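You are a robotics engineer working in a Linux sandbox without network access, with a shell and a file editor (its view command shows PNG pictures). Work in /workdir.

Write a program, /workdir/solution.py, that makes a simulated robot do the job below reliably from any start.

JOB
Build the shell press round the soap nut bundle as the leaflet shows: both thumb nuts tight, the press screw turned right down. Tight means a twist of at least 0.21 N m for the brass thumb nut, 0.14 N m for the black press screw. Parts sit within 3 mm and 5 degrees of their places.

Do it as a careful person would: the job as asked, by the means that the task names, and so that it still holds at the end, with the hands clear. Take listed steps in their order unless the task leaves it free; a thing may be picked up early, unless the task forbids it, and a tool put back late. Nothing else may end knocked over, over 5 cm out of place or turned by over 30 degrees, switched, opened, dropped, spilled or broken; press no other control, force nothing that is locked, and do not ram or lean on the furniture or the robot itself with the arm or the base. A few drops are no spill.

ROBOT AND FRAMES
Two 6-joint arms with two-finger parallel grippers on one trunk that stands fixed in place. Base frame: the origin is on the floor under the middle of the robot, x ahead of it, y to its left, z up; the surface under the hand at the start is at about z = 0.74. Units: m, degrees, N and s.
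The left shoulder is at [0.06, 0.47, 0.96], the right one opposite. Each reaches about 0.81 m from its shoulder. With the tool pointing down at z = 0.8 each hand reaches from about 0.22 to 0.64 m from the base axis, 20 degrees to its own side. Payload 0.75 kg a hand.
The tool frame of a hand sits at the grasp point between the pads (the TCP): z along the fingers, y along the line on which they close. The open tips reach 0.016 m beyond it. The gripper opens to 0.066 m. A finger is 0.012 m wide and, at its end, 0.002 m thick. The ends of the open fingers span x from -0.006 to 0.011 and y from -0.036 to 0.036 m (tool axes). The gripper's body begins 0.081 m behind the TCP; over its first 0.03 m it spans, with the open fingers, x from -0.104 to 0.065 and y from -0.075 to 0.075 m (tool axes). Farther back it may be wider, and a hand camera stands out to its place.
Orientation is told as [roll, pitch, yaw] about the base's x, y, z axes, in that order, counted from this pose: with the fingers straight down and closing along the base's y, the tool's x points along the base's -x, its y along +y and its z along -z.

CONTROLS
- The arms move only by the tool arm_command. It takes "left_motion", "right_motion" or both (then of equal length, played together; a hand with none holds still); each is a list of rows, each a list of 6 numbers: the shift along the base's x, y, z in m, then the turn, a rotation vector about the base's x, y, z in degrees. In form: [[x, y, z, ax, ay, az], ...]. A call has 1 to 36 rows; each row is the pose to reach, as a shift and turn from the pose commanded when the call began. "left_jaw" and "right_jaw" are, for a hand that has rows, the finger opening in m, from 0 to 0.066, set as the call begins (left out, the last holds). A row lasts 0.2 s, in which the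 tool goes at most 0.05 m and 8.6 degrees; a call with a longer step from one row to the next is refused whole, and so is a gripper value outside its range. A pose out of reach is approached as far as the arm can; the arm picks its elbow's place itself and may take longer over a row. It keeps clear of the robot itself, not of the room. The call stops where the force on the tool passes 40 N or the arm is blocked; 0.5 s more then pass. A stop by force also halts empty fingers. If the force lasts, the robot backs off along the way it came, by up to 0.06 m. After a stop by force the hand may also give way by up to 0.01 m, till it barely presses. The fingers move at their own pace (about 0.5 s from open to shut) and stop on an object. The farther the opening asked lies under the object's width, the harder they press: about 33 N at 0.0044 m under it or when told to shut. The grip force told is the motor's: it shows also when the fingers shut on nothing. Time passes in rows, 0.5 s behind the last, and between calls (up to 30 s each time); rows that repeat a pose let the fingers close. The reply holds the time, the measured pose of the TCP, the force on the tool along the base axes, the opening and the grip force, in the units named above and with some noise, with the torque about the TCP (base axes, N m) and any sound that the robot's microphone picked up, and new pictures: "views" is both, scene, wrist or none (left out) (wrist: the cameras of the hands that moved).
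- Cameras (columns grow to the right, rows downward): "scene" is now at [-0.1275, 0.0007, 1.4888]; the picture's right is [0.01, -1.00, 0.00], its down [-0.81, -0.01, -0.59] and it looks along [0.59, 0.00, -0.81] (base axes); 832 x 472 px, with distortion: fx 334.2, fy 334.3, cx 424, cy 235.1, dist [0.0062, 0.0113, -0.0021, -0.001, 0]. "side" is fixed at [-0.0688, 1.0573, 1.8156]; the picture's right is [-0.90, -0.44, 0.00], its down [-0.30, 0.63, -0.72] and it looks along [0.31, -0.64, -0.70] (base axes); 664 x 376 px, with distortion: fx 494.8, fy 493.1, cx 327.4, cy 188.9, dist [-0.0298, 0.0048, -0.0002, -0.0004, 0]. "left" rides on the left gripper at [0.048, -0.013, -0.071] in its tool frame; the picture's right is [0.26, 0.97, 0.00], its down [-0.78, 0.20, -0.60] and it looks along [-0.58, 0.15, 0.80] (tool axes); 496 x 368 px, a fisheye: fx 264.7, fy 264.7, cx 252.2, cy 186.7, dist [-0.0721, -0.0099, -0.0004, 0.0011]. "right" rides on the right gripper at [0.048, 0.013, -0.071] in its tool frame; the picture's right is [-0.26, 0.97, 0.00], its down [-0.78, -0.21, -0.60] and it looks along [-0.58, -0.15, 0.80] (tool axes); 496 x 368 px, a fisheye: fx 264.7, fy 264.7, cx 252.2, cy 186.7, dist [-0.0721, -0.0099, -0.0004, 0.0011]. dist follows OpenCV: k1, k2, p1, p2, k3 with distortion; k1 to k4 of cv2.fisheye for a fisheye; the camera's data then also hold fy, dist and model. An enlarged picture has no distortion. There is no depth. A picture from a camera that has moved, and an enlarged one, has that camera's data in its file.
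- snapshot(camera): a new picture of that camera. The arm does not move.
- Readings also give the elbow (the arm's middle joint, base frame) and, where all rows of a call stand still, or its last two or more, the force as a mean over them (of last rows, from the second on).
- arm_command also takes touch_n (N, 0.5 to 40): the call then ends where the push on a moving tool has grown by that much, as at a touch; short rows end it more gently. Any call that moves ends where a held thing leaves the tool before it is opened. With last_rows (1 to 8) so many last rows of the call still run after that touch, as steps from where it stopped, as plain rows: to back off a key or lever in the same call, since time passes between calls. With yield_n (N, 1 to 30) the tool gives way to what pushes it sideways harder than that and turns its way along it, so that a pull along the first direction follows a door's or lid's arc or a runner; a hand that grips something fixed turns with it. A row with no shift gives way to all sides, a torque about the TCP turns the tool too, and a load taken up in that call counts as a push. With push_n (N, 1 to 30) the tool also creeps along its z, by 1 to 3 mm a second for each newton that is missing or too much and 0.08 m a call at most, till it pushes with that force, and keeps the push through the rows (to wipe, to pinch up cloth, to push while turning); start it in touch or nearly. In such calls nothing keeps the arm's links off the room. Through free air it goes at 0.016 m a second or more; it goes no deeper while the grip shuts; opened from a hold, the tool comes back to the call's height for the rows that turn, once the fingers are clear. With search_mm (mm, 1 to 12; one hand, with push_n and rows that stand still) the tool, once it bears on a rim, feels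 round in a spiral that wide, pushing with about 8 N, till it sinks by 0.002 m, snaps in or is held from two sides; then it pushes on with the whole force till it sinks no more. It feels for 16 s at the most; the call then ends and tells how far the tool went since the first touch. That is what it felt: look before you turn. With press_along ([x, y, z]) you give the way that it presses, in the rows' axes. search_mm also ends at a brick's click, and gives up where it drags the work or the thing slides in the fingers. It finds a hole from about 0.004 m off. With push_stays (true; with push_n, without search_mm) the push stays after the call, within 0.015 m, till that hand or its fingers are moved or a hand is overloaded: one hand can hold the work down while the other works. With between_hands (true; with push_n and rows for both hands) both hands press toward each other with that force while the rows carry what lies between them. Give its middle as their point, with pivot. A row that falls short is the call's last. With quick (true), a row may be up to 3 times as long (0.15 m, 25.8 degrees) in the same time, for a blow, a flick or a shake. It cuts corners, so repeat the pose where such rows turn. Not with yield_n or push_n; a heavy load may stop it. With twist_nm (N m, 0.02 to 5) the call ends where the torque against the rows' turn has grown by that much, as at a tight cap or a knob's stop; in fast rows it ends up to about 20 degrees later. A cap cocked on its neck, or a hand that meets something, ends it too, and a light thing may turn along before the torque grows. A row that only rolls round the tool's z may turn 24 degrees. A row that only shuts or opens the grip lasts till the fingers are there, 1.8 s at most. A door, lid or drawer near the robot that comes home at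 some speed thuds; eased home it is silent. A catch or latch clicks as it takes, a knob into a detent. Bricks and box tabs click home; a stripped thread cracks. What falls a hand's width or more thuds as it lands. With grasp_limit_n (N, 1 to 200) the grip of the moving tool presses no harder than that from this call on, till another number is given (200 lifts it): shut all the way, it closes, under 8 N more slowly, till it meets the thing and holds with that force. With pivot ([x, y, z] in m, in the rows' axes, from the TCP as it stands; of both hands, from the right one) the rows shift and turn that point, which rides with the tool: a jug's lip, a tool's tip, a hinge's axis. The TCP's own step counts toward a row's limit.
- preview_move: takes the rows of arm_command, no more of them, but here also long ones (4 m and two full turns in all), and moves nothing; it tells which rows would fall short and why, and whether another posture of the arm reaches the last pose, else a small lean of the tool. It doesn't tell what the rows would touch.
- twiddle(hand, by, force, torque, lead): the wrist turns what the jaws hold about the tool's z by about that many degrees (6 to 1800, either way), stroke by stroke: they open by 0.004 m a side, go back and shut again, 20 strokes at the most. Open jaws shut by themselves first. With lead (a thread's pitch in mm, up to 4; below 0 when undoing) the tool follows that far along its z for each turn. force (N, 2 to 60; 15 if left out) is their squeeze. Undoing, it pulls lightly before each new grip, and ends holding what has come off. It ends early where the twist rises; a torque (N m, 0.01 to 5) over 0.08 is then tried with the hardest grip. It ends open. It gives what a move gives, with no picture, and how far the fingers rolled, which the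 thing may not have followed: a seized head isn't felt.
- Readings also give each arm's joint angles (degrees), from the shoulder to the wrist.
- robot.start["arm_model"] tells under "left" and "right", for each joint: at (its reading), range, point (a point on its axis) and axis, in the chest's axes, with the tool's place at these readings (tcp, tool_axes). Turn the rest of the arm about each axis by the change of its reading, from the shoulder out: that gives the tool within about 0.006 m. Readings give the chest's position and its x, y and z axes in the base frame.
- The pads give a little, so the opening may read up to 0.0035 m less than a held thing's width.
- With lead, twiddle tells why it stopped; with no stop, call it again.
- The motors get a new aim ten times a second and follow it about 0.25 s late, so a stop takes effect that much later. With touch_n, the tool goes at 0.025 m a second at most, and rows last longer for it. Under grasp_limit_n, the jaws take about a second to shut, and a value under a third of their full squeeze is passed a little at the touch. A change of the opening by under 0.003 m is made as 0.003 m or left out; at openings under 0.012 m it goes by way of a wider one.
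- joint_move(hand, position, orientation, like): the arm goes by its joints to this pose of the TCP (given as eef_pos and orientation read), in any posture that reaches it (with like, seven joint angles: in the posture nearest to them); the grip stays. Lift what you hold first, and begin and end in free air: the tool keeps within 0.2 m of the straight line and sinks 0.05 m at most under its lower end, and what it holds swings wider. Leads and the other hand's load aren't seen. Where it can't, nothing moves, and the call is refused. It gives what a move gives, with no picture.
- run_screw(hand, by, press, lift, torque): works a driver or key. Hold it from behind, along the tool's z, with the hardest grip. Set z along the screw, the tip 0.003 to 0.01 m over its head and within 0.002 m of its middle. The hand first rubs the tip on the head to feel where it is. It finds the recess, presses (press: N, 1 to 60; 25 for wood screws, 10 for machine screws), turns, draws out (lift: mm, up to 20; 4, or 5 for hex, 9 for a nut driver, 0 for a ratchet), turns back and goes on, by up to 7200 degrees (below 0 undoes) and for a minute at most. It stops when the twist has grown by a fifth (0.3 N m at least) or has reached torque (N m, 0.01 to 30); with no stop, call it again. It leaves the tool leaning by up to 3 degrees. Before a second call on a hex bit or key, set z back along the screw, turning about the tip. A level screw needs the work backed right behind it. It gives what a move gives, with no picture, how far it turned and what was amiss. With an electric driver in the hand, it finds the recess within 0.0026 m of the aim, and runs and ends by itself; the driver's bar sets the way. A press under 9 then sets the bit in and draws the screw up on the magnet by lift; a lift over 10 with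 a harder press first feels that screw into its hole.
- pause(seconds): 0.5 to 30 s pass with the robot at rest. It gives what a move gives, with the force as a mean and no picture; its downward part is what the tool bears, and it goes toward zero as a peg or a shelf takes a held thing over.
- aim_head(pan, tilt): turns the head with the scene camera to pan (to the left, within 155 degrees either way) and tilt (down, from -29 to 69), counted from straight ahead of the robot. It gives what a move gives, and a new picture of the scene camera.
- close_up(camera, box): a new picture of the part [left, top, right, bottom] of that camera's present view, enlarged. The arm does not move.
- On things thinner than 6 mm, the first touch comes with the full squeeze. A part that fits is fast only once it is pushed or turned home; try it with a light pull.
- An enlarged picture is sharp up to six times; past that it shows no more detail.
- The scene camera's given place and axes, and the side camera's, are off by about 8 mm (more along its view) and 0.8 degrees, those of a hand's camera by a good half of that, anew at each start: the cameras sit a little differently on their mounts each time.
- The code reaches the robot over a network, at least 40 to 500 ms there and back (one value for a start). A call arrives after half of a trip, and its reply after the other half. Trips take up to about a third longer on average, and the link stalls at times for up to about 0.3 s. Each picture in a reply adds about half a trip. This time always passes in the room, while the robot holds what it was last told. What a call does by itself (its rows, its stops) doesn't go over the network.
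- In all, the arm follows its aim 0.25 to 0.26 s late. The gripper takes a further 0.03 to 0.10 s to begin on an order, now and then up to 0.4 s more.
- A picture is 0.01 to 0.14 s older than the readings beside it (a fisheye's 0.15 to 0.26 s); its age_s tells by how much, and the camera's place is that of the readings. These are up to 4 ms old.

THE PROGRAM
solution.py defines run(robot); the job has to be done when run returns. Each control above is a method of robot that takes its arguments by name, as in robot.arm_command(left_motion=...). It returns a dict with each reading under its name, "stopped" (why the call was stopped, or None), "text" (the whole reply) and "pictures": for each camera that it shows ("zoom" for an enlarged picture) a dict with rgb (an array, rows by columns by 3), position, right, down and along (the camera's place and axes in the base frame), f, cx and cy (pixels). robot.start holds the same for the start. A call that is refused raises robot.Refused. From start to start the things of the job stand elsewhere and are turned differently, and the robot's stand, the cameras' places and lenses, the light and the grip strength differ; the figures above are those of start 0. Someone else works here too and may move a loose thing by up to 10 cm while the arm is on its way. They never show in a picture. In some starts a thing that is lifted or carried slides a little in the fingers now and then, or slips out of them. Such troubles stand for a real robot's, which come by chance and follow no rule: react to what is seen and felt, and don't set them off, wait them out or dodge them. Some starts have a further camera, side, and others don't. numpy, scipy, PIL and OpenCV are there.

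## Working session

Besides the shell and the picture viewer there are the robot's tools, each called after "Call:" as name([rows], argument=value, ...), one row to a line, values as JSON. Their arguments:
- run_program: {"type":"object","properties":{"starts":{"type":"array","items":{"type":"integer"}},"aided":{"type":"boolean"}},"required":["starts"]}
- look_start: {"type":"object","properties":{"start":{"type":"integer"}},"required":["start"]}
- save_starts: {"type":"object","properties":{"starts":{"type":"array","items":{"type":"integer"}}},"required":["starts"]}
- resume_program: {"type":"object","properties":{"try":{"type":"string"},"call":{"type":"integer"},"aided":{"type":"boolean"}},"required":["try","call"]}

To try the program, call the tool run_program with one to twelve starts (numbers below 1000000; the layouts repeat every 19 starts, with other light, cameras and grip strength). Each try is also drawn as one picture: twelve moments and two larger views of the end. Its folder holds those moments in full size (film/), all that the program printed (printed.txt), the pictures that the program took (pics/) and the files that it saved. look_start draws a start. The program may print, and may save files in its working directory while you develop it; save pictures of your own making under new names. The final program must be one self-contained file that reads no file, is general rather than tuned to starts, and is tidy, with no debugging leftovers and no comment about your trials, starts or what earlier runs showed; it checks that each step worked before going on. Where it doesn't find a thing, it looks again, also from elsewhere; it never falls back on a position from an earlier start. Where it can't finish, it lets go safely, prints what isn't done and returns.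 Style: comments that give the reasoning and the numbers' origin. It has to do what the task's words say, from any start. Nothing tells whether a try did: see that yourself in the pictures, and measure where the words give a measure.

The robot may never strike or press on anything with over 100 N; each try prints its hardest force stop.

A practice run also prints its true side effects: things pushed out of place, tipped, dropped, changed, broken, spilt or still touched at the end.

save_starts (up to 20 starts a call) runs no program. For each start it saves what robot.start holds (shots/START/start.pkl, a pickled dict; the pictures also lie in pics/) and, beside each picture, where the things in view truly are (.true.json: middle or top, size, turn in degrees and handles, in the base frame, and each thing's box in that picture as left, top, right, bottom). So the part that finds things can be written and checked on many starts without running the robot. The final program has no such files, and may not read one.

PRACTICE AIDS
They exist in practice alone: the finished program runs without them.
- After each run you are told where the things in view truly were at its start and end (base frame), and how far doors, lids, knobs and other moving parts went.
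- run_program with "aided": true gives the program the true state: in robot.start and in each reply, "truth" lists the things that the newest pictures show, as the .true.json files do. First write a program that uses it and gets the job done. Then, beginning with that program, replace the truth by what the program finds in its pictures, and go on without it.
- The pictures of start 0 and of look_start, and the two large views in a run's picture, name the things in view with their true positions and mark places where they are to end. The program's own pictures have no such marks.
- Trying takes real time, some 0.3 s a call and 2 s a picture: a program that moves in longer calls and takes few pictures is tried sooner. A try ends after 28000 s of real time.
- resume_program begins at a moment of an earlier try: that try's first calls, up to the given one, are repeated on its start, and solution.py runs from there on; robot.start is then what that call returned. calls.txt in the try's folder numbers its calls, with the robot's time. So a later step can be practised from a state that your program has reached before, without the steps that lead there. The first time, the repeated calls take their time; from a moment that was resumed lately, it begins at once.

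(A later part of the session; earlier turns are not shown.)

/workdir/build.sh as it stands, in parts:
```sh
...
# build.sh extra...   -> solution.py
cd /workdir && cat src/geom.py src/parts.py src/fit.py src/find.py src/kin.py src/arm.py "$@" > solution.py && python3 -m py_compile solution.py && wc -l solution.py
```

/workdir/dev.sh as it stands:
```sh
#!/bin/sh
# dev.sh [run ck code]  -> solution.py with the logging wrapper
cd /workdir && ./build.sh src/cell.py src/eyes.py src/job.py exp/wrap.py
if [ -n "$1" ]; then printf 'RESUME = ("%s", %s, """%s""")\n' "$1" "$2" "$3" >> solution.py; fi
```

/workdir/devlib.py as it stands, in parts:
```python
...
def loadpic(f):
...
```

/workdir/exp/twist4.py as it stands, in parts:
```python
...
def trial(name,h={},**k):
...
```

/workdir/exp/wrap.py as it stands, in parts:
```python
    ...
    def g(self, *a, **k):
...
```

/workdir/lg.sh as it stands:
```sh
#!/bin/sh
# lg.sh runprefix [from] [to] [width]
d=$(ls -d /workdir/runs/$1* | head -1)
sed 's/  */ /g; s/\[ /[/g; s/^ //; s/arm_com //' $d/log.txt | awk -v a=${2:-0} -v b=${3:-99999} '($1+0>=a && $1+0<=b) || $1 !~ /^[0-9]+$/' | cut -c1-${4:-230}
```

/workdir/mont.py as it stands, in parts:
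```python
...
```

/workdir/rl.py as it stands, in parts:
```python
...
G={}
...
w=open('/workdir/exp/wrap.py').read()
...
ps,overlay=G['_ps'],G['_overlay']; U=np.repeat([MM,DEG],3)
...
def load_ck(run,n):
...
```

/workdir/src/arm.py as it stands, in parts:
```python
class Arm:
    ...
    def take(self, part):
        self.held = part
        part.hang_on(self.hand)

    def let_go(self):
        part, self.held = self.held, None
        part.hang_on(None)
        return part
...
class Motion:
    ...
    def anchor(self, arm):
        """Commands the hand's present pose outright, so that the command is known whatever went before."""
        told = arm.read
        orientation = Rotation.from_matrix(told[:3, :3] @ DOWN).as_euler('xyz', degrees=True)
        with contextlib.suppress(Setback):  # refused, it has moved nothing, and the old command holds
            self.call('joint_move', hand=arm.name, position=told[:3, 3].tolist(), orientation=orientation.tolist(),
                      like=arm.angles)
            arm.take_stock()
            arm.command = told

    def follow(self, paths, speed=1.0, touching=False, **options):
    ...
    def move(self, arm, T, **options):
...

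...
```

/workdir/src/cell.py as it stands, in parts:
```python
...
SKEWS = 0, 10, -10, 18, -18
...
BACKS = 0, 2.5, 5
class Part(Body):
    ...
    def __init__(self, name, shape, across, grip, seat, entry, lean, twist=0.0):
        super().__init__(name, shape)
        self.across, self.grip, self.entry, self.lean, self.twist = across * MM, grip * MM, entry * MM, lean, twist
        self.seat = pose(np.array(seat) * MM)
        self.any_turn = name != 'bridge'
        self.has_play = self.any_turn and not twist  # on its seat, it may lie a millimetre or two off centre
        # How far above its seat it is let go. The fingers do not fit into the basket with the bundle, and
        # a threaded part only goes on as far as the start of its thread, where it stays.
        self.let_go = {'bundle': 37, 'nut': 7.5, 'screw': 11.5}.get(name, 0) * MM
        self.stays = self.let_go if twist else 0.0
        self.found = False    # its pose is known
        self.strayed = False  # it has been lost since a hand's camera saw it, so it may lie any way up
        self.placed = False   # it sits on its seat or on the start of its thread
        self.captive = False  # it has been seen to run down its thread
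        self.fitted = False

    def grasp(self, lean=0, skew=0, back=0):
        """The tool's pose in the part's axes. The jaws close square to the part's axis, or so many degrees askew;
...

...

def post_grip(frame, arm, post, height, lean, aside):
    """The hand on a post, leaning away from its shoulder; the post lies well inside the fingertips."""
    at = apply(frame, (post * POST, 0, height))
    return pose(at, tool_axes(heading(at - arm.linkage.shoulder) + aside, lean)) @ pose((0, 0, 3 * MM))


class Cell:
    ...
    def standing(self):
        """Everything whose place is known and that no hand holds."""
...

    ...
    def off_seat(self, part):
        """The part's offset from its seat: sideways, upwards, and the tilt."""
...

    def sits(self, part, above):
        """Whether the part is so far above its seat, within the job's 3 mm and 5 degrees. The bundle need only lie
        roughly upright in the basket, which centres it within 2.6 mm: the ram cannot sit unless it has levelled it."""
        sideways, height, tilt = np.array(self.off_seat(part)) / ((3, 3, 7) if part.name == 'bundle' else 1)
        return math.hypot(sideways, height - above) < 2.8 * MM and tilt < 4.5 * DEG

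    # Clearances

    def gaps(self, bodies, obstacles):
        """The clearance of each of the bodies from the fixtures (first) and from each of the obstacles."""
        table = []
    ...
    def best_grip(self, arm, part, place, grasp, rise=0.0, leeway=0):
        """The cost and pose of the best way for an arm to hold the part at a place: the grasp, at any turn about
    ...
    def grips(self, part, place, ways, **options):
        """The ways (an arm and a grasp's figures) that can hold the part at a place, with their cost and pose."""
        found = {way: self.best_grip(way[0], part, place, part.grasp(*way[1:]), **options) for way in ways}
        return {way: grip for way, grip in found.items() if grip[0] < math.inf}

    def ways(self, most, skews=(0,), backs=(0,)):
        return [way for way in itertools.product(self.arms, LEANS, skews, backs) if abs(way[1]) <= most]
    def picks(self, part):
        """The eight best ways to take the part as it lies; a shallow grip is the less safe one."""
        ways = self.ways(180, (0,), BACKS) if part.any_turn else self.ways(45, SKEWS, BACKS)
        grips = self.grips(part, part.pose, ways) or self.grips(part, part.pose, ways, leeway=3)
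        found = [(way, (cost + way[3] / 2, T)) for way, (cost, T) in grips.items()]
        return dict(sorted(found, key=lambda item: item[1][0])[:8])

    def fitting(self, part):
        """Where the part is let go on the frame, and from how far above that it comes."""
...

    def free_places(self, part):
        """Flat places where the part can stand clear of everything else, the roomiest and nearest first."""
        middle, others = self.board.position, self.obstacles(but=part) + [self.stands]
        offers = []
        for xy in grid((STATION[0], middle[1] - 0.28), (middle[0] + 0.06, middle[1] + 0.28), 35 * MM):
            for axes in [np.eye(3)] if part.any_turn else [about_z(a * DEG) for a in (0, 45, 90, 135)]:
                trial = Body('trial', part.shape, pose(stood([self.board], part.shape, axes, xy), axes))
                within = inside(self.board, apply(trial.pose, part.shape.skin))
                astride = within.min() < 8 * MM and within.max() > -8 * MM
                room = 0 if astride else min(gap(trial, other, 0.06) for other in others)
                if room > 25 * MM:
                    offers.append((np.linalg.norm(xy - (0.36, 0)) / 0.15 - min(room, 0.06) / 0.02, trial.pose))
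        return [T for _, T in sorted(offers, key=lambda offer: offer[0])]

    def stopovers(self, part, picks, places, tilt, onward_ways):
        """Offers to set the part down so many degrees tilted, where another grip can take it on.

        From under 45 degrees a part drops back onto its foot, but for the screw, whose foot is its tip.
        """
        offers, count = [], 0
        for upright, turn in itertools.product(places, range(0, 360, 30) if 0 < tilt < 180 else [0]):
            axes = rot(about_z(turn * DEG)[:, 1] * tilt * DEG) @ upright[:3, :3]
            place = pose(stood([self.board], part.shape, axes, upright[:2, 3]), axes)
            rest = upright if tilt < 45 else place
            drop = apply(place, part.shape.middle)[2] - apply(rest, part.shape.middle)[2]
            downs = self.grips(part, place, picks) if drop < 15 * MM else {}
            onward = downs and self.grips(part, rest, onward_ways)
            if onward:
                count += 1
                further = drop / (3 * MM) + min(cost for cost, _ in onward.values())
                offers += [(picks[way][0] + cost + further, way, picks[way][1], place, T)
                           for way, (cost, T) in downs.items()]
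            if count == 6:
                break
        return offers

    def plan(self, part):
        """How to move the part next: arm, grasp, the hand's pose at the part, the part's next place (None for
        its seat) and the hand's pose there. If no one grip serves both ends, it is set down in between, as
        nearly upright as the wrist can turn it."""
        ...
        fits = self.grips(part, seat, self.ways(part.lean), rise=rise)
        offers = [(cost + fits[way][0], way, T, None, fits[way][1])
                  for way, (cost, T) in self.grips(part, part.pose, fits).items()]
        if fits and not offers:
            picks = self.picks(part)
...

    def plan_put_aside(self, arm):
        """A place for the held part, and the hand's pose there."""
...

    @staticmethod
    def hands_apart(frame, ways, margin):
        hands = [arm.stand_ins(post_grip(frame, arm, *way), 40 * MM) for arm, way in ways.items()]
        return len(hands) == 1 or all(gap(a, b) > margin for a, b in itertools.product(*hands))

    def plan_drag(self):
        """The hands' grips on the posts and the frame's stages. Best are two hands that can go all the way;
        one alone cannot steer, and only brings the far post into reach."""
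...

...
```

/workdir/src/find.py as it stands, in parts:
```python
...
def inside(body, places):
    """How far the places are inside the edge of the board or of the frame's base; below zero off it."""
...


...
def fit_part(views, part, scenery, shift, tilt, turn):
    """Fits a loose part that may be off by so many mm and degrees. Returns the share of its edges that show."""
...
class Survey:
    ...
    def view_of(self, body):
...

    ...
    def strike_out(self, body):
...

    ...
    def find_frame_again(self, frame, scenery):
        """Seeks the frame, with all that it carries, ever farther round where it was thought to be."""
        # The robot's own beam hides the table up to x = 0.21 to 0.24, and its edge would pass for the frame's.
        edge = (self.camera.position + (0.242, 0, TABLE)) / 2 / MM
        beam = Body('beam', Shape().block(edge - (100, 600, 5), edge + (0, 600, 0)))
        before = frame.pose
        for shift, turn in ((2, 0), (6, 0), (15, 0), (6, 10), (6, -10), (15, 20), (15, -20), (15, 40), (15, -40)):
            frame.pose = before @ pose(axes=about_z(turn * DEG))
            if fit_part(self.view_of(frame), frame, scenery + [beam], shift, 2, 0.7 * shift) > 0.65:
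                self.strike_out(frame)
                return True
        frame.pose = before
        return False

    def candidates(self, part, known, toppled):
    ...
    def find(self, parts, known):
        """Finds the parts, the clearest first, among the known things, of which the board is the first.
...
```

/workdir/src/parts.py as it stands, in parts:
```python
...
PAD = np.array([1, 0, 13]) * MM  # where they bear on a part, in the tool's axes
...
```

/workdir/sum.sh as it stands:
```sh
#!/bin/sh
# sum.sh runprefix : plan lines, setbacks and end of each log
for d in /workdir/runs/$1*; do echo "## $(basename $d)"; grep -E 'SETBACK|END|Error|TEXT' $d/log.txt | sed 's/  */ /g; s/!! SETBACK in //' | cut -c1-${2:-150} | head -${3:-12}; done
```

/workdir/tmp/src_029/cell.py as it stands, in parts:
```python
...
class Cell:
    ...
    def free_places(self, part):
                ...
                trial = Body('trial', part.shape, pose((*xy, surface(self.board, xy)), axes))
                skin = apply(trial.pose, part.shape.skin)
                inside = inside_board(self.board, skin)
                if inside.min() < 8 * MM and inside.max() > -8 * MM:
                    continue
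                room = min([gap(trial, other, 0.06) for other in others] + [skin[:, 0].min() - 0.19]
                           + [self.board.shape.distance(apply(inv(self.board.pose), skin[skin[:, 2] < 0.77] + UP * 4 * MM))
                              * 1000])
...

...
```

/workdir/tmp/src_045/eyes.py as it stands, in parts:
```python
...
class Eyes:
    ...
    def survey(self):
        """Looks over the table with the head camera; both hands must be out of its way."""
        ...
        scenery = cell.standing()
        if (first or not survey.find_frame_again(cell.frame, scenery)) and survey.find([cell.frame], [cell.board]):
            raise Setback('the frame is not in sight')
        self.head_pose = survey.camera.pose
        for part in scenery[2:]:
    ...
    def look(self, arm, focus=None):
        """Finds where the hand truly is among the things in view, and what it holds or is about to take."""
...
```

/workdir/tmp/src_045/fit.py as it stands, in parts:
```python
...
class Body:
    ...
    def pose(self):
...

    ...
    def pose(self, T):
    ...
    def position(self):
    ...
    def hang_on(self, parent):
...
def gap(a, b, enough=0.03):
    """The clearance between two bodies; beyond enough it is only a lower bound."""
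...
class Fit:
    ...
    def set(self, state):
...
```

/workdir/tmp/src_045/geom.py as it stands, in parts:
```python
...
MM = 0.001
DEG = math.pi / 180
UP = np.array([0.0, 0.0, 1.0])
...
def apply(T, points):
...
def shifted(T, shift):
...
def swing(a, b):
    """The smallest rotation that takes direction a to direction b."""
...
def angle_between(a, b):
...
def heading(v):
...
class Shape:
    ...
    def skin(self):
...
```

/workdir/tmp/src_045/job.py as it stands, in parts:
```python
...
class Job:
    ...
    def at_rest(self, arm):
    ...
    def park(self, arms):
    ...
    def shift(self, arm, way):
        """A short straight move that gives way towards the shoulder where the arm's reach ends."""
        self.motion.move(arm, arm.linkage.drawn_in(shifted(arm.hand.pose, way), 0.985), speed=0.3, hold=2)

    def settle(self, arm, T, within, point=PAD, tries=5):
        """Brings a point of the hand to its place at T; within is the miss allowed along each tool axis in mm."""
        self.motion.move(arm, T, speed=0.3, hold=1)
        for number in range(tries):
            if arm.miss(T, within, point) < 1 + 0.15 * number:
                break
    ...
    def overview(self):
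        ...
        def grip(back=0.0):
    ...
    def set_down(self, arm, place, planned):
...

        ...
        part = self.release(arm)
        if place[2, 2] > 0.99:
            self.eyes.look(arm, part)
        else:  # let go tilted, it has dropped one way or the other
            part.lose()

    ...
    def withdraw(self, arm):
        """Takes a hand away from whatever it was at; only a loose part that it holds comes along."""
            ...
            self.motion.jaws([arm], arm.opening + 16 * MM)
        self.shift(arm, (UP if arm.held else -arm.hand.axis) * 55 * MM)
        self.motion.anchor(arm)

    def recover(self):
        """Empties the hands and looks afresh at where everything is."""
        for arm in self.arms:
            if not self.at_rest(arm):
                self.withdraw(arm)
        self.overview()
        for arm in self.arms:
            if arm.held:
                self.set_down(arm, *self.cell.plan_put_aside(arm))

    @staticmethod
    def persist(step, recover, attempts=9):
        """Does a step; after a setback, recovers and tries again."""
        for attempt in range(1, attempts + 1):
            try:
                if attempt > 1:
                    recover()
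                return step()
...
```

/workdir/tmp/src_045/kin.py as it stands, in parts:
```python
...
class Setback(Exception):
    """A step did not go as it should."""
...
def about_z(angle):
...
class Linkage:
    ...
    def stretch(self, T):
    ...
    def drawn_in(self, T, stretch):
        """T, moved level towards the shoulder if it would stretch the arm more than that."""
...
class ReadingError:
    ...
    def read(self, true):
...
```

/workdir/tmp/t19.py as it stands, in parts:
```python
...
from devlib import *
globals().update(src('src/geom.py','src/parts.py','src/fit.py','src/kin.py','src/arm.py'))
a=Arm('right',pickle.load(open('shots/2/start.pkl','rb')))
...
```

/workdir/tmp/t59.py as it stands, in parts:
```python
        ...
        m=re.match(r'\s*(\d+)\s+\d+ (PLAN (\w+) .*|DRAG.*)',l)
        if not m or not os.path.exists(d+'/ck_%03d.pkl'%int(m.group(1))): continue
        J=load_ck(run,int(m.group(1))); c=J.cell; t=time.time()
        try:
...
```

```bash
cd /workdir && export OMP_NUM_THREADS=1; export PYTHONPATH=/workdir:$PYTHONPATH; cat > tmp/ed.py <<'E'
def sub(f,a,b,n=1):
    s=open(f).read(); assert s.count(a)>=1,(f,a); assert n!=1 or s.count(a)==1,(f,a,s.count(a)); open(f,'w').write(s.replace(a,b))
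C,J,A,E_,F='src/cell.py','src/job.py','src/arm.py','src/eyes.py','src/find.py'
E
python3 - <<'E'
exec(open('tmp/ed.py').read())
sub(C,'''def post_grip(frame, arm''','''def squared(way):
    """How a part that is taken in this way (arm, lean, skew, back) is held once the jaws have righted it."""
    return *way[:2], 0, way[3]


def post_grip(frame, arm''')
sub(C,'''        self.has_play =''','''        self.skews = (0,) if self.any_turn else SKEWS
        self.has_play =''')
sub(C,'''        """The ways (an arm and a grasp's figures) that can hold the part at a place, with their cost and pose."""
        found = {way: self.best_grip(way[0], part, place, part.grasp(*way[1:]), **options) for way in ways}
        return {way: grip for way, grip in found.items() if grip[0] < math.inf}
''','''        """The ways (an arm and a grasp's figures) that can hold the part at a place, with their cost and pose.
        A skewed or shallow grip is the less safe one."""
        found = {way: self.best_grip(way[0], part, place, part.grasp(*way[1:]), **options) for way in ways}
        return {way: (cost + abs(way[2]) / 4 + way[3] / 2, T) for way, (cost, T) in found.items() if cost < math.inf}
''')
sub(C,'''        """The eight best ways to take the part as it lies; a shallow grip is the less safe one."""
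        ways = self.ways(180, (0,), BACKS) if part.any_turn else self.ways(45, SKEWS, BACKS)
        grips = self.grips(part, part.pose, ways) or self.grips(part, part.pose, ways, leeway=3)
        found = [(way, (cost + way[3] / 2, T)) for way, (cost, T) in grips.items()]
        return dict(sorted(found, key=lambda item: item[1][0])[:8])
''','''        """The eight best ways to take the part as it lies."""
        ways = self.ways(180 if part.any_turn else 45, part.skews, BACKS)
        grips = self.grips(part, part.pose, ways) or self.grips(part, part.pose, ways, leeway=3)
        return dict(sorted(grips.items(), key=lambda item: item[1][0])[:8])
''')
sub(C,'''            downs = self.grips(part, place, picks) if drop < 15 * MM else {}
''','''            downs = self.grips(part, place, set(map(squared, picks))) if drop < 15 * MM else {}
''')
sub(C,'''                offers += [(picks[way][0] + cost + further, way, picks[way][1], place, T)
                           for way, (cost, T) in downs.items()]
''','''                offers += self.joined(picks, downs, place, further)
''')
sub(C,'''    def stopovers(self''','''    @staticmethod
    def joined(picks, downs, place, further=0.0):
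        """The offers to take a part by one of the picks and to let it go by the same grip."""
        return [(cost + downs[squared(way)][0] + further, way, T, place, downs[squared(way)][1])
                for way, (cost, T) in picks.items() if squared(way) in downs]

    def stopovers(self''')
sub(C,'''        offers = [(cost + fits[way][0], way, T, None, fits[way][1])
                  for way, (cost, T) in self.grips(part, part.pose, fits).items()]
''','''        direct = [way for way in self.ways(part.lean, part.skews) if squared(way) in fits]
        offers = self.joined(self.grips(part, part.pose, direct), fits, None)
''')
E
cat > tmp/t68.py <<'E'
from rl import *
import time
for a in sys.argv[1:]:
    run,n,k=a.split(':'); J=load_ck(run,int(n)); c=J.cell; part=c.parts[int(k)]
    t=time.time(); arm,grasp,T,place,planned=c.plan(part)
    print('##',a,ps(part),'plan',arm.name,'lean %.0f skew %.0f'%(math.atan2(grasp[0,2],-grasp[2,2])/DEG,math.asin(grasp[2,1])/DEG),None if place is None else (place[:3,3]/MM,round(angle_between(place[:3,2],UP)/DEG)),'%.0fs'%(time.time()-t))
    seat,rise=c.fitting(part); fits=c.grips(part,seat,c.ways(part.lean),rise=rise); picks=c.picks(part)
    print([(w[0].name[0],*w[1:],round(v[0],1)) for w,v in picks.items()])
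    onward=[w for w in fits if abs(w[1])<10]; t=time.time(); m=0
    for i,p in enumerate(c.free_places(part)):
        o=c.stopovers(part,picks,[p],0,onward)
        if o:
            b=min(o,key=lambda o:o[0]); m+=1
            print(i,(p[:2,3]/MM).round(),round(heading(p[:,0])/DEG),'cost %.1f stretch %.2f'%(b[0],b[1][0].linkage.stretch(b[4])),b[1][1:],'%.0fs'%(time.time()-t))
            if m>23: break
E
python3 tmp/t68.py 045_start58:291:5 045_start55:263:5
```

```text
## 045_start58:291:5 [ 401.46 -149.3   755.93] t27.7 y77.7 plan right lean 0 skew 10 None 0s
[('r', 0, 10, 0, np.float64(5.1)), ('r', -8, 10, 0, np.float64(5.2)), ('r', 0, 10, 2.5, np.float64(5.5)), ('r', -8, 10, 2.5, np.float64(5.5)), ('r', -15, 10, 0, np.float64(5.7)), ('r', 8, 10, 2.5, np.float64(5.8)), ('r', 0, 10, 5, np.float64(6.1)), ('r', -15, 10, 2.5, np.float64(6.1))]
0 [435.  21.] 90 cost 13.2 stretch 0.95 (-15, 10, 0) 0s
72 [470. -49.] 0 cost 12.1 stretch 0.94 (-8, 10, 0) 0s
73 [435. -14.] 90 cost 12.2 stretch 0.94 (-8, 10, 0) 1s
101 [ 260. -224.] 0 cost 10.3 stretch 0.56 (-8, 10, 0) 1s
135 [ 260. -259.] 0 cost 10.2 stretch 0.52 (-8, 10, 0) 1s
166 [ 260. -259.] 135 cost 14.0 stretch 0.49 (-15, 10, 0) 1s
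168 [ 295. -259.] 135 cost 9.7 stretch 0.52 (0, 10, 0) 2s
169 [ 295. -259.] 90 cost 9.3 stretch 0.52 (0, 10, 0) 2s
171 [ 330. -259.] 90 cost 9.3 stretch 0.57 (0, 10, 0) 2s
175 [ 260. -259.] 45 cost 13.1 stretch 0.57 (-15, 10, 0) 2s
184 [ 260. -224.] 135 cost 14.0 stretch 0.52 (-15, 10, 0) 3s
## 045_start55:263:5 [360.19 -10.89 742.63] t13.7 y85.0 plan left lean -31 skew 18 (array([435.  ,  66.65, 748.  ]), 0) 8s
[('l', -30, 18, 2.5, np.float64(16.2)), ('l', -30, 18, 0, np.float64(16.3)), ('l', -30, 18, 5, np.float64(16.4)), ('l', 30, -18, 2.5, np.float64(16.5)), ('l', 30, -18, 5, np.float64(17.0)), ('l', -30, 10, 5, np.float64(17.8)), ('l', -30, 10, 2.5, np.float64(18.2)), ('l', -22, 18, 2.5, np.float64(18.5))]
0 [435.  67.] 90 cost 23.5 stretch 0.79 (-30, 18, 0) 0s
2 [470.  32.] 0 cost 26.1 stretch 0.90 (-22, 18, 2.5) 0s
3 [435. 102.] 90 cost 23.6 stretch 0.76 (-30, 18, 0) 1s
4 [470.  67.] 0 cost 25.3 stretch 0.86 (-22, 18, 2.5) 1s
5 [470.  67.] 90 cost 24.1 stretch 0.84 (-30, 18, 0) 1s
6 [470.  67.] 135 cost 25.0 stretch 0.77 (30, -18, 2.5) 1s
8 [470.  67.] 45 cost 26.1 stretch 0.97 (-30, 18, 0) 1s
10 [470. 102.] 0 cost 23.6 stretch 0.79 (-30, 18, 0) 1s
11 [470. 102.] 45 cost 23.4 stretch 0.92 (-30, 18, 0) 1s
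12 [470. 102.] 90 cost 23.5 stretch 0.80 (-30, 18, 0) 1s
13 [470. 102.] 135 cost 24.7 stretch 0.73 (30, -18, 2.5) 1s
14 [435. 137.] 90 cost 23.7 stretch 0.72 (-30, 18, 0) 2s
15 [505.  67.] 0 cost 24.8 stretch 0.87 (-30, 18, 0) 2s
17 [505.  67.] 90 cost 24.8 stretch 0.88 (-30, 18, 0) 2s
18 [505.  67.] 135 cost 25.1 stretch 0.82 (30, -18, 2.5) 2s
19 [470. 137.] 0 cost 23.8 stretch 0.74 (-30, 18, 0) 2s
20 [470. 137.] 45 cost 23.1 stretch 0.91 (-30, 18, 0) 2s
21 [470. 137.] 90 cost 23.5 stretch 0.77 (-30, 18, 0) 2s
22 [470. 137.] 135 cost 24.4 stretch 0.70 (-30, 18, 0) 2s
23 [505. 102.] 0 cost 24.3 stretch 0.83 (-30, 18, 0) 2s
24 [505. 102.] 45 cost 24.9 stretch 0.95 (-30, 18, 0) 2s
25 [505. 102.] 90 cost 24.1 stretch 0.85 (-30, 18, 0) 2s
26 [505. 102.] 135 cost 25.0 stretch 0.78 (30, -18, 2.5) 2s
30 [435. 172.] 90 cost 23.2 stretch 0.91 (-30, 18, 0) 3s
```

```bash
cd /workdir && export OMP_NUM_THREADS=1; export PYTHONPATH=/workdir:$PYTHONPATH; cat tmp/t63.py; ./lg.sh 045_start54 820 900 170 | grep -v -E "^[0-9]+ [0-9]+ [rl] \[" | head -40; ls runs/045_start54/looks | grep survey | tail -5; ls runs/045_start54/film
```

```text
from rl import *
so=G['fit_part']; got=[]
def fp(views,part,scenery,*a):
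    s=so(views,part,scenery,*a)
    if part.name=='frame': got.append((s,part.pose,views))
    return s
G['fit_part']=fp
G['Survey'].find=lambda s,parts,known: list(parts)
out=[]; ims=[]
for a in sys.argv[1:]:
    run,n=a.split(':'); n=int(n); J,pics=load_survey(run,n); c=J.cell; got.clear()
    try: J.eyes.survey()
    except Setback as x: pass
    if not got: continue
    if len(got)>1 or got[0][0]<0.72:
        print(a[4:],sum(p.fitted for p in c.parts),' '.join('%.2f'%g[0] for g in got),flush=True)
        s,c.frame.pose,v=max(got,key=lambda g:g[0]); ims.append(cv2.resize(overlay(v[0][0],v[0][1],[c.frame],c.standing()),(400,400)))
    out.append(got[-1][0])
print(np.percentile(out,[0,5,25,50,75,100]))
cv2.imwrite('tmp/m.png',np.hstack(ims[:4]))
821 1210 joint_m r [273.7 -64.3 970.3] o16.1 F[1 1 1] w[10 59 -38] 
826 1215 SURVEY fra[254.5 -44. 739.5] t0.0 y95.2 | bri[262.6 -45.2 875.9] t8.6 y97.6 | nut[547.9 -189.5 747.9] t0.0 | nut[585.4 -296.2 747.9] t0.0 | scr[616.4 -218.2 748.
826 1215 TRUTH fra | bri | nut | nut | scr
826 1215 == fit bridge
826 1215 PLAN bridge right lean 0 skew 0 None
826 1215 == pick right bridge
829 1221 LOOK r d[1.3 0.1 0.9 0.1 0.3 0. ] sup 0.80/609 | bridge sup 0.90 d[-4.3 1.4 10.5 0.3 1.6 0.1] [258.4 -43.8 886.4] t7.6 y97.9
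832 1224 LOOK r d[-0.6 -0.2 0.8 0.1 0.1 0.1] sup 0.81/592 | bridge sup 0.88 d[-0.4 0.3 0.2 0.1 -0.2 0.1] [257.9 -43.5 886.6] t7.6 y98.0
834 1229 settled [0.4 -0.5 1.2] rot [-0. -0.1 0. ]
836 1232 !! SETBACK in send : a move ended early: stopped in row 7 (right hand): the held thing left the tool; the commanded pose is now the measured one
836 1232 == recover
840 1238 joint_m r [253.2 -34.1 983.3] o16.1 F[1 1 2] w[-8 96 -30] 
845 1243 SURVEY fra[253.4 -43.8 739.5] t0.0 y95.9 | bri[260.6 -45.3 875.3] t8.6 y97.1 | nut[547.9 -189.5 747.9] t0.0 | nut[585.4 -296.2 747.9] t0.0 | scr[616.4 -218.3 748
845 1243 TRUTH fra | bri | nut | nut | scr
845 1243 == fit bridge
845 1243 PLAN bridge right lean 0 skew 0 None
845 1243 == pick right bridge
848 1249 LOOK r d[0.9 1.2 -0.9 -0.2 0.1 -0.2] sup 0.82/603 | bridge sup 0.85 d[-4.3 2.7 10.6 0.4 1.7 0.2] [256.2 -42.6 885.9] t7.5 y97.5
851 1252 LOOK r d[-0.3 0.2 0.7 0. 0.1 -0. ] sup 0.81/590 | bridge sup 0.88 d[-0.4 0.2 0.4 0. -0.3 0.1] [255.9 -42.4 886.3] t7.6 y97.5
853 1257 settled [0.7 -0. 1.1] rot [-0.1 -0.1 0.2]
855 1260 !! SETBACK in send : a move ended early: stopped in row 7 (right hand): the held thing left the tool; the commanded pose is now the measured one
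855 1260 == recover
859 1266 joint_m r [251.9 -32.6 986.1] o16.1 F[0 0 2] w[-8 96 -29] 
864 1270 !! SETBACK in survey : the frame is not in sight
864 1270 == recover
868 1270 !! SETBACK in survey : the frame is not in sight
868 1270 == recover
872 1270 !! SETBACK in survey : the frame is not in sight
872 1270 == recover
876 1270 !! SETBACK in survey : the frame is not in sight
876 1270 == recover
880 1270 !! SETBACK in survey : the frame is not in sight
880 1270 END fitted 5 real 3382 s cpu 304
089_survey.pkl
483_survey.pkl
715_survey.pkl
826_survey.pkl
845_survey.pkl
00_0s.png
01_43s.png
02_100s.png
03_154s.png
04_220s.png
05_313s.png
06_481s.png
07_662s.png
08_818s.png
09_956s.png
10_1179s.png
11_1375s.png
```

```bash
cd /workdir && export OMP_NUM_THREADS=1; export PYTHONPATH=/workdir:$PYTHONPATH; ls runs/045_start54/pics | tail -4; cat runs/045_start54/pics/$(ls runs/045_start54/pics | grep json | tail -1) | head -c 700; ls runs/045_start54/pics | wc -l; grep -n "def loadpic" -A8 devlib.py
```

```text
937_zoom.json
937_zoom.png
938_zoom.json
938_zoom.png
{"position": [-0.1276, 0.0001, 1.4885], "right": [0.0011, -1.0, 0.0], "down": [-0.8081, -0.0009, -0.5891], "along": [0.5891, 0.0006, -0.8081], "f": 1344.0, "cx": 16.2, "cy": -15.6, "age_s": 0.034}618
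5:def loadpic(f):
6-    f=f.replace('.png','').replace('.json','')
7-    d=json.load(open(f+'.json')); d['rgb']=cv2.imread(f+'.png')[...,::-1].copy(); return d
8-def src(*names):
9-    g={}
10-    for n in names: exec(compile(open('/workdir/'+n).read(),n,'exec'),g)
11-    return {k:v for k,v in g.items() if not k.startswith('__')}
12-SHORT={'red press frame':'frame','drip cup':'cup','black sieve plate':'sieve','press basket':'basket','brown soap nut bundle':'bundle','wooden ram':'ram','red press bridge':'bridge','brass thumb nut':'nut','black press screw':'screw','teal parts board':'board'}
13-def draw(pic,traces,k=1,crop=None):
```

```bash
cd /workdir && export OMP_NUM_THREADS=1; export PYTHONPATH=/workdir:$PYTHONPATH; cat > tmp/t69.py <<'E'
from rl import *
so=G['fit_part']; got=[]
def fp(views,part,scenery,*a):
    s=so(views,part,scenery,*a)
    if part.name=='frame': got.append((s,part.pose,views)); print('  frame %.2f'%s,ps(part))
    return s
G['fit_part']=fp
J=load_ck('045_start54',876); c=J.cell
J.motion.robot.pics=[loadpic('runs/045_start54/pics/%d_zoom'%n) for n in (935,936,937,938)]
try: J.eyes.survey()
except Setback as x: print(x)
print([(p.name,ps(p),p.found) for p in c.parts[5:]])
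s,c.frame.pose,v=max(got[:9],key=lambda g:g[0]); cv2.imwrite('tmp/m.png',overlay(v[0][0],v[0][1],c.standing()[1:],c.standing()))
E
python3 tmp/t69.py
```

```text
  frame 0.64 [252.32 -45.26 739.36] t0.0 y96.5
  frame 0.64 [252.32 -45.26 739.36] t0.0 y96.5
  frame 0.64 [252.32 -45.26 739.36] t0.0 y96.5
  frame 0.64 [252.32 -45.26 739.36] t0.0 y96.5
  frame 0.64 [252.31 -45.27 739.36] t0.0 y96.5
  frame 0.64 [252.32 -45.26 739.36] t0.0 y96.5
  frame 0.64 [252.27 -45.26 739.41] t0.0 y96.5
  frame 0.48 [251.29 -45.36 739.55] t0.0 y97.3
  frame 0.26 [266.4  -44.28 738.44] t1.2 y72.4
  frame 0.52 [252.17 -45.24 739.52] t0.0 y96.5
  frame 0.52 [252.17 -45.24 739.52] t0.0 y96.5
  frame 0.23 [436.86 490.76 739.96] t0.0 y126.5
  frame 0.52 [252.17 -45.24 739.52] t0.0 y96.5
  frame 0.52 [252.17 -45.24 739.52] t0.0 y96.5
  frame 0.23 [436.86 490.76 739.96] t0.0 y126.5
  frame 0.47 [645.22 122.41 876.73] t154.0 y94.8
  frame 0.47 [636.57 121.96 884.44] t154.0 y94.8
  frame 0.48 [650.3  -53.84 877.57] t154.0 y94.8
  frame 0.47 [641.01 -54.19 885.85] t154.0 y94.8
  frame 0.36 [655.52  86.93 897.86] t176.0 y-0.6
  frame 0.40 [646.06  51.09 898.29] t176.0 y0.2
the frame is not in sight
[('bridge', '[255.1  -42.67 918.49] t7.8 y97.3', False), ('nut', '[ 547.75 -189.59  747.88] t0.0', True), ('nut', '[ 585.4  -296.2   747.91] t0.0', True), ('screw', '[ 616.43 -218.27  748.05] t0.0 y31.6', True)]
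```

View /workdir/tmp/m.png

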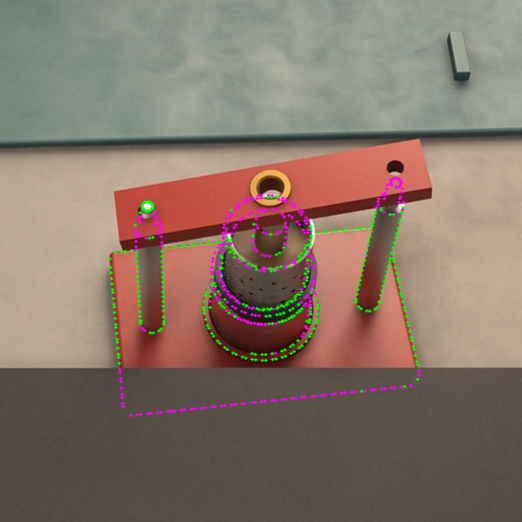

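```bash
cd /workdir && export OMP_NUM_THREADS=1; export PYTHONPATH=/workdir:$PYTHONPATH; python3 - <<'E'
exec(open('tmp/ed.py').read())
sub(F,'''        """Seeks the frame, with all that it carries, ever farther round where it was thought to be."""
''','''        """Seeks the frame, with all that it carries, ever farther round where it was thought to be.
        Returns the support of the best pose found; under 0.5, it leaves the frame where it was."""
''')
sub(F,'''        before = frame.pose
        for shift, turn in ((2, 0), (6, 0), (15, 0), (6, 10), (6, -10), (15, 20), (15, -20), (15, 40), (15, -40)):
            frame.pose = before @ pose(axes=about_z(turn * DEG))
            if fit_part(self.view_of(frame), frame, scenery + [beam], shift, 2, 0.7 * shift) > 0.65:
                self.strike_out(frame)
                return True
        frame.pose = before
        return False
''','''        before, offers = frame.pose, [(0.499, frame.pose)]
        for shift, turn in ((2, 0), (6, 0), (15, 0), (6, 10), (6, -10), (15, 20), (15, -20), (15, 40), (15, -40)):
            frame.pose = before @ pose(axes=about_z(turn * DEG))
            offers.append((fit_part(self.view_of(frame), frame, scenery + [beam], shift, 2, 0.7 * shift), frame.pose))
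            if offers[-1][0] > 0.65:
                break
        support, frame.pose = max(offers, key=lambda offer: offer[0])
        return support
''')
sub(E_,'''        if (first or not survey.find_frame_again(cell.frame, scenery)) and survey.find([cell.frame], [cell.board]):
            raise Setback('the frame is not in sight')
''','''        # A part that has dropped onto the frame hides some of it, so a poor fit will do if no better one is found.
        support = 0 if first else survey.find_frame_again(cell.frame, scenery)
        if support < 0.65 and survey.find([cell.frame], [cell.board]) and support < 0.5:
            raise Setback('the frame is not in sight')
        survey.strike_out(cell.frame)
''')
sub(C,'''        """Whether the part is so far above its seat, within the job's 3 mm and 5 degrees. The bundle need only lie
        roughly upright in the basket, which centres it within 2.6 mm: the ram cannot sit unless it has levelled it."""
        sideways, height, tilt = np.array(self.off_seat(part)) / ((3, 3, 7) if part.name == 'bundle' else 1)
''','''        """Whether the part is so far above its seat, within the job's 3 mm and 5 degrees.

        The bundle need only lie roughly upright in the basket, which centres it within 2.6 mm: the ram cannot sit
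        unless it has levelled it. The bridge hides the frame, so a look at it is the less sure; but the studs
        centre it, and the nuts cannot come right down unless it is.
        """
        ease = {'bundle': (3, 3, 7), 'bridge': (2, 2.5, 1)}.get(part.name, 1)
        sideways, height, tilt = np.array(self.off_seat(part)) / ease
''')
sub(C,'''                within = inside(self.board, apply(trial.pose, part.shape.skin))
                astride = within.min() < 8 * MM and within.max() > -8 * MM
                room = 0 if astride else min(gap(trial, other, 0.06) for other in others)
''','''                skin = apply(trial.pose, part.shape.skin)
                within = inside(self.board, skin)
                astride = within.min() < 8 * MM and within.max() > -8 * MM
                under_beam = skin[:, 0].min() < 0.225
                room = 0 if astride or under_beam else min(gap(trial, other, 0.06) for other in others)
''')
sub(C,"if count == 6:","if count == 12:")
sub(A,'''        self.held = part
        part.hang_on(self.hand)
''','''        self.held = part
        part.hang_on(self.hand)
        if not part.any_turn:  # the jaws turn its flat sides square to them
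            side = part.local[:3, 1]
            part.local = pose(PAD, swing(side, np.array([0, np.sign(side[1]), 0]))) @ pose(-PAD) @ part.local
''')
sub(J,'''        """A short straight move that gives way towards the shoulder where the arm's reach ends."""
        self.motion.move(arm, arm.linkage.drawn_in(shifted(arm.hand.pose, way), 0.985), speed=0.3, hold=2)
''','''        """A short straight move that gives way towards the shoulder where the arm's reach ends.
        Stretched out with the heavy bridge, the arm stays up to 25 mm short at first, and is sent on."""
        T = arm.linkage.drawn_in(shifted(arm.hand.pose, way), 0.985)
        for _ in range(3):
            self.motion.move(arm, T, speed=0.3, hold=2)
            if T[2, 3] - arm.hand.position[2] < 12 * MM:
                break
''')
sub(J,'''        if place[2, 2] > 0.99:
            self.eyes.look(arm, part)
''','''        if place[2, 2] > 0.99:
            part.pose = pose((*part.position[:2], place[2, 3]), swing(part.axis, UP) @ part.pose[:3, :3])
            self.eyes.look(arm, part)
''')
sub(J,'''        self.shift(arm, (UP if arm.held else -arm.hand.axis) * 55 * MM)
        self.motion.anchor(arm)

    def recover(self):
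        """Empties the hands and looks afresh at where everything is."""
        for arm in self.arms:
            if not self.at_rest(arm):
                self.withdraw(arm)
        self.overview()
        for arm in self.arms:
            if arm.held:
                self.set_down(arm, *self.cell.plan_put_aside(arm))
''','''        self.shift(arm, (UP if arm.held else -arm.hand.axis) * 55 * MM)

    def stand_back(self):
        for arm in self.arms:
            if not self.at_rest(arm):
                self.withdraw(arm)
                self.park([arm])
                self.motion.anchor(arm)

    def empty_hands(self):
        for arm in self.arms:
            if arm.held:
                self.set_down(arm, *self.cell.plan_put_aside(arm))

    def recover(self):
        """Looks afresh at where everything is, and puts down what a hand still holds."""
        self.stand_back()
        self.eyes.survey()
        self.empty_hands()
''')
sub(J,'''            with contextlib.suppress(Setback):
                self.recover()
        with contextlib.suppress(Setback):
            self.persist(lambda: self.park(self.arms), self.recover)
''','''            with contextlib.suppress(Setback):
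                self.stand_back()
        for step in (self.empty_hands, lambda: self.park(self.arms)):
            with contextlib.suppress(Setback):
                self.persist(step, self.stand_back)
''')
E
python3 tmp/t69.py | tail -3; grep -a -h "== set_down" runs/045*/log.txt | wc -l;  ./sum.sh 045_start5 130 8 | head -70
```

```text
  frame 0.36 [655.52  86.93 897.86] t176.0 y-0.6
  frame 0.40 [646.06  51.09 898.29] t176.0 y0.2
[('bridge', '[257.74 -46.75 875.66] t8.4 y96.9', np.True_), ('nut', '[ 547.88 -189.54  747.9 ] t0.0', True), ('nut', '[ 585.41 -296.21  747.9 ] t0.0', True), ('screw', '[ 616.46 -218.22  748.04] t0.0 y31.5', True)]
23
## 045_start52
278 519 send : a move ended early: stopped in row 7 (right hand): the held thing left the tool; the commanded pose is now the meas
413 807 send : a move ended early: stopped in row 6 (right hand): the held thing left the tool; the commanded pose is now the meas
601 1219 END fitted 9 real 2970 s cpu 139
## 045_start53
 51 102 look : the cup is not where it was
340 655 roll : a turn ended early: stopped in row 3 (left hand): the held thing left the tool; the commanded pose is now the measu
564 1143 END fitted 9 real 3023 s cpu 143
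## 045_start54
 80 129 look : the sieve is not where it was
474 709 bring : the bridge does not come to sit right
706 1039 bring : the bridge does not come to sit right
817 1205 send : a move ended early: stopped in row 2 (right hand): the held thing left the tool; the commanded pose is now the mea
836 1232 send : a move ended early: stopped in row 7 (right hand): the held thing left the tool; the commanded pose is now the mea
855 1260 send : a move ended early: stopped in row 7 (right hand): the held thing left the tool; the commanded pose is now the mea
864 1270 survey : the frame is not in sight
868 1270 survey : the frame is not in sight
## 045_start55
 67 137 send : a move ended early: stopped in row 4 (right hand): the held thing left the tool; the commanded pose is now the meas
 80 166 look : the cup is not where it was
254 458 TEXT {} heard: thud
254 458 send : a move ended early: stopped in row 17 (right hand): the held thing left the tool; the commanded pose is now the mea
263 469 plan : no arm can bring the bridge to its place
267 469 plan : no arm can bring the bridge to its place
271 469 plan : no arm can bring the bridge to its place
275 469 plan : no arm can bring the bridge to its place
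## 045_start56
579 1205 send : a move ended early: stopped in row 6 (right hand): the held thing left the tool; the commanded pose is now the mea
657 1378 END fitted 9 real 3828 s cpu 150
## 045_start57
586 1214 END fitted 9 real 3491 s cpu 139
## 045_start58
326 608 send : a move ended early: stopped in row 8 (right hand): the held thing left the tool; the commanded pose is now the meas
347 647 send : a move ended early: stopped in row 5 (right hand): the force on the tool passed its limit at 40 N (the readings are
351 654 send : a move ended early: stopped in row 6 (right hand): the force on the tool passed its limit at 40 N (the readings are
387 716 send : a move ended early: stopped in row 4 (right hand): the force on the tool passed its limit at 40 N (the readings are
391 722 send : a move ended early: stopped in row 6 (right hand): the force on the tool passed its limit at 40 N (the readings are
395 730 send : a move ended early: stopped in row 7 (right hand): the force on the tool passed its limit at 40 N (the readings are
411 762 TEXT {} right hand out of reach, approached as far as the arm can: row 6 (row 6: joint 2 at its end (1 is at the shoulder)
411 762 send : a move ended early: right hand out of reach, approached as far as the arm can
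## 045_start59
 64 129 send : a move ended early: stopped in row 4 (right hand): the held thing left the tool; the commanded pose is now the meas
 92 182 send : a move ended early: stopped in row 5 (right hand): the held thing left the tool; the commanded pose is now the meas
382 718 roll : a turn ended early: stopped in row 10 (left hand): the held thing left the tool; the commanded pose is now the meas
708 1527 END fitted 9 real 3928 s cpu 165
```

```bash
cd /workdir && export OMP_NUM_THREADS=1; export PYTHONPATH=/workdir:$PYTHONPATH; python3 - <<'E'
exec(open('tmp/ed.py').read())
sub(J,'''        for arm in self.arms:
            if not self.at_rest(arm):
                self.withdraw(arm)
                self.park([arm])
                self.motion.anchor(arm)
''','''        away = [arm for arm in self.arms if not self.at_rest(arm)]
        for arm in away:
            self.withdraw(arm)
        self.park(away)
        for arm in away:
            self.motion.anchor(arm)
''')
E
sed -i 's/            if not m or not os.path.exists/            if not m or not os.path.exists/; s/^        J=load_ck(run,int(m.group(1))); c=J.cell; t=time.time()/        if not m.group(3): continue\n&/' tmp/t59.py
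(timeout 500 python3 tmp/t59.py 045_start52 045_start53 045_start56 045_start57 045_start59 045_start60 040_start19 040_start20 > tmp/o1.txt 2>&1 &  timeout 500 python3 tmp/t59.py 045_start61 045_start62 045_start63 040_start22 040_start26 040_start29 040_start38 > tmp/o2.txt 2>&1; wait); cat tmp/o1.txt tmp/o2.txt | cut -c1-200
```

```text
start60 103 cup right lean 38 skew 0 (array([434.8, -71.2, 748. ]), 0) -> cup right lean 45 skew 0 True back 0 pitch 74.2 19s
start20 332 bridge right lean 8 skew 10 (array([436.1,  31.6, 759.2]), 12) -> bridge right lean 0 skew 10 False back 2 pitch 50.8 1s
start61 218 bridge right lean -8 skew 10 (array([398.8,   9.6, 751.1]), 12) -> bridge right lean 0 skew 10 False back 2 pitch 41.1 1s
start62 206 ram left lean 38 skew 0 (array([434.8, -24.2, 748. ]), 0) -> ram left lean 45 skew 0 True back 0 pitch 69.8 9s
start63 49 cup right lean 52 skew 0 (array([ 434.8, -111.8,  748. ]), 0) -> cup right lean 52 skew 0 True back 7 pitch 79.5 14s
start22 99 cup right lean 38 skew 0 (array([469.8, -82.9, 748. ]), 0) -> cup right lean 45 skew 0 True back 0 pitch 74.9 18s
start29 178 sieve left lean 15 skew 0 (array([434.8, -40.9, 748. ]), 0) -> sieve left lean -15 skew 0 True back 0 pitch 70.1 21s
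```

```bash
cd /workdir && rm -rf tmp/src_046 && cp -r src tmp/src_046 && ./dev.sh && python3 -c "import ast;ast.parse(open('solution.py').read())"
```

```text
2508 solution.py
```

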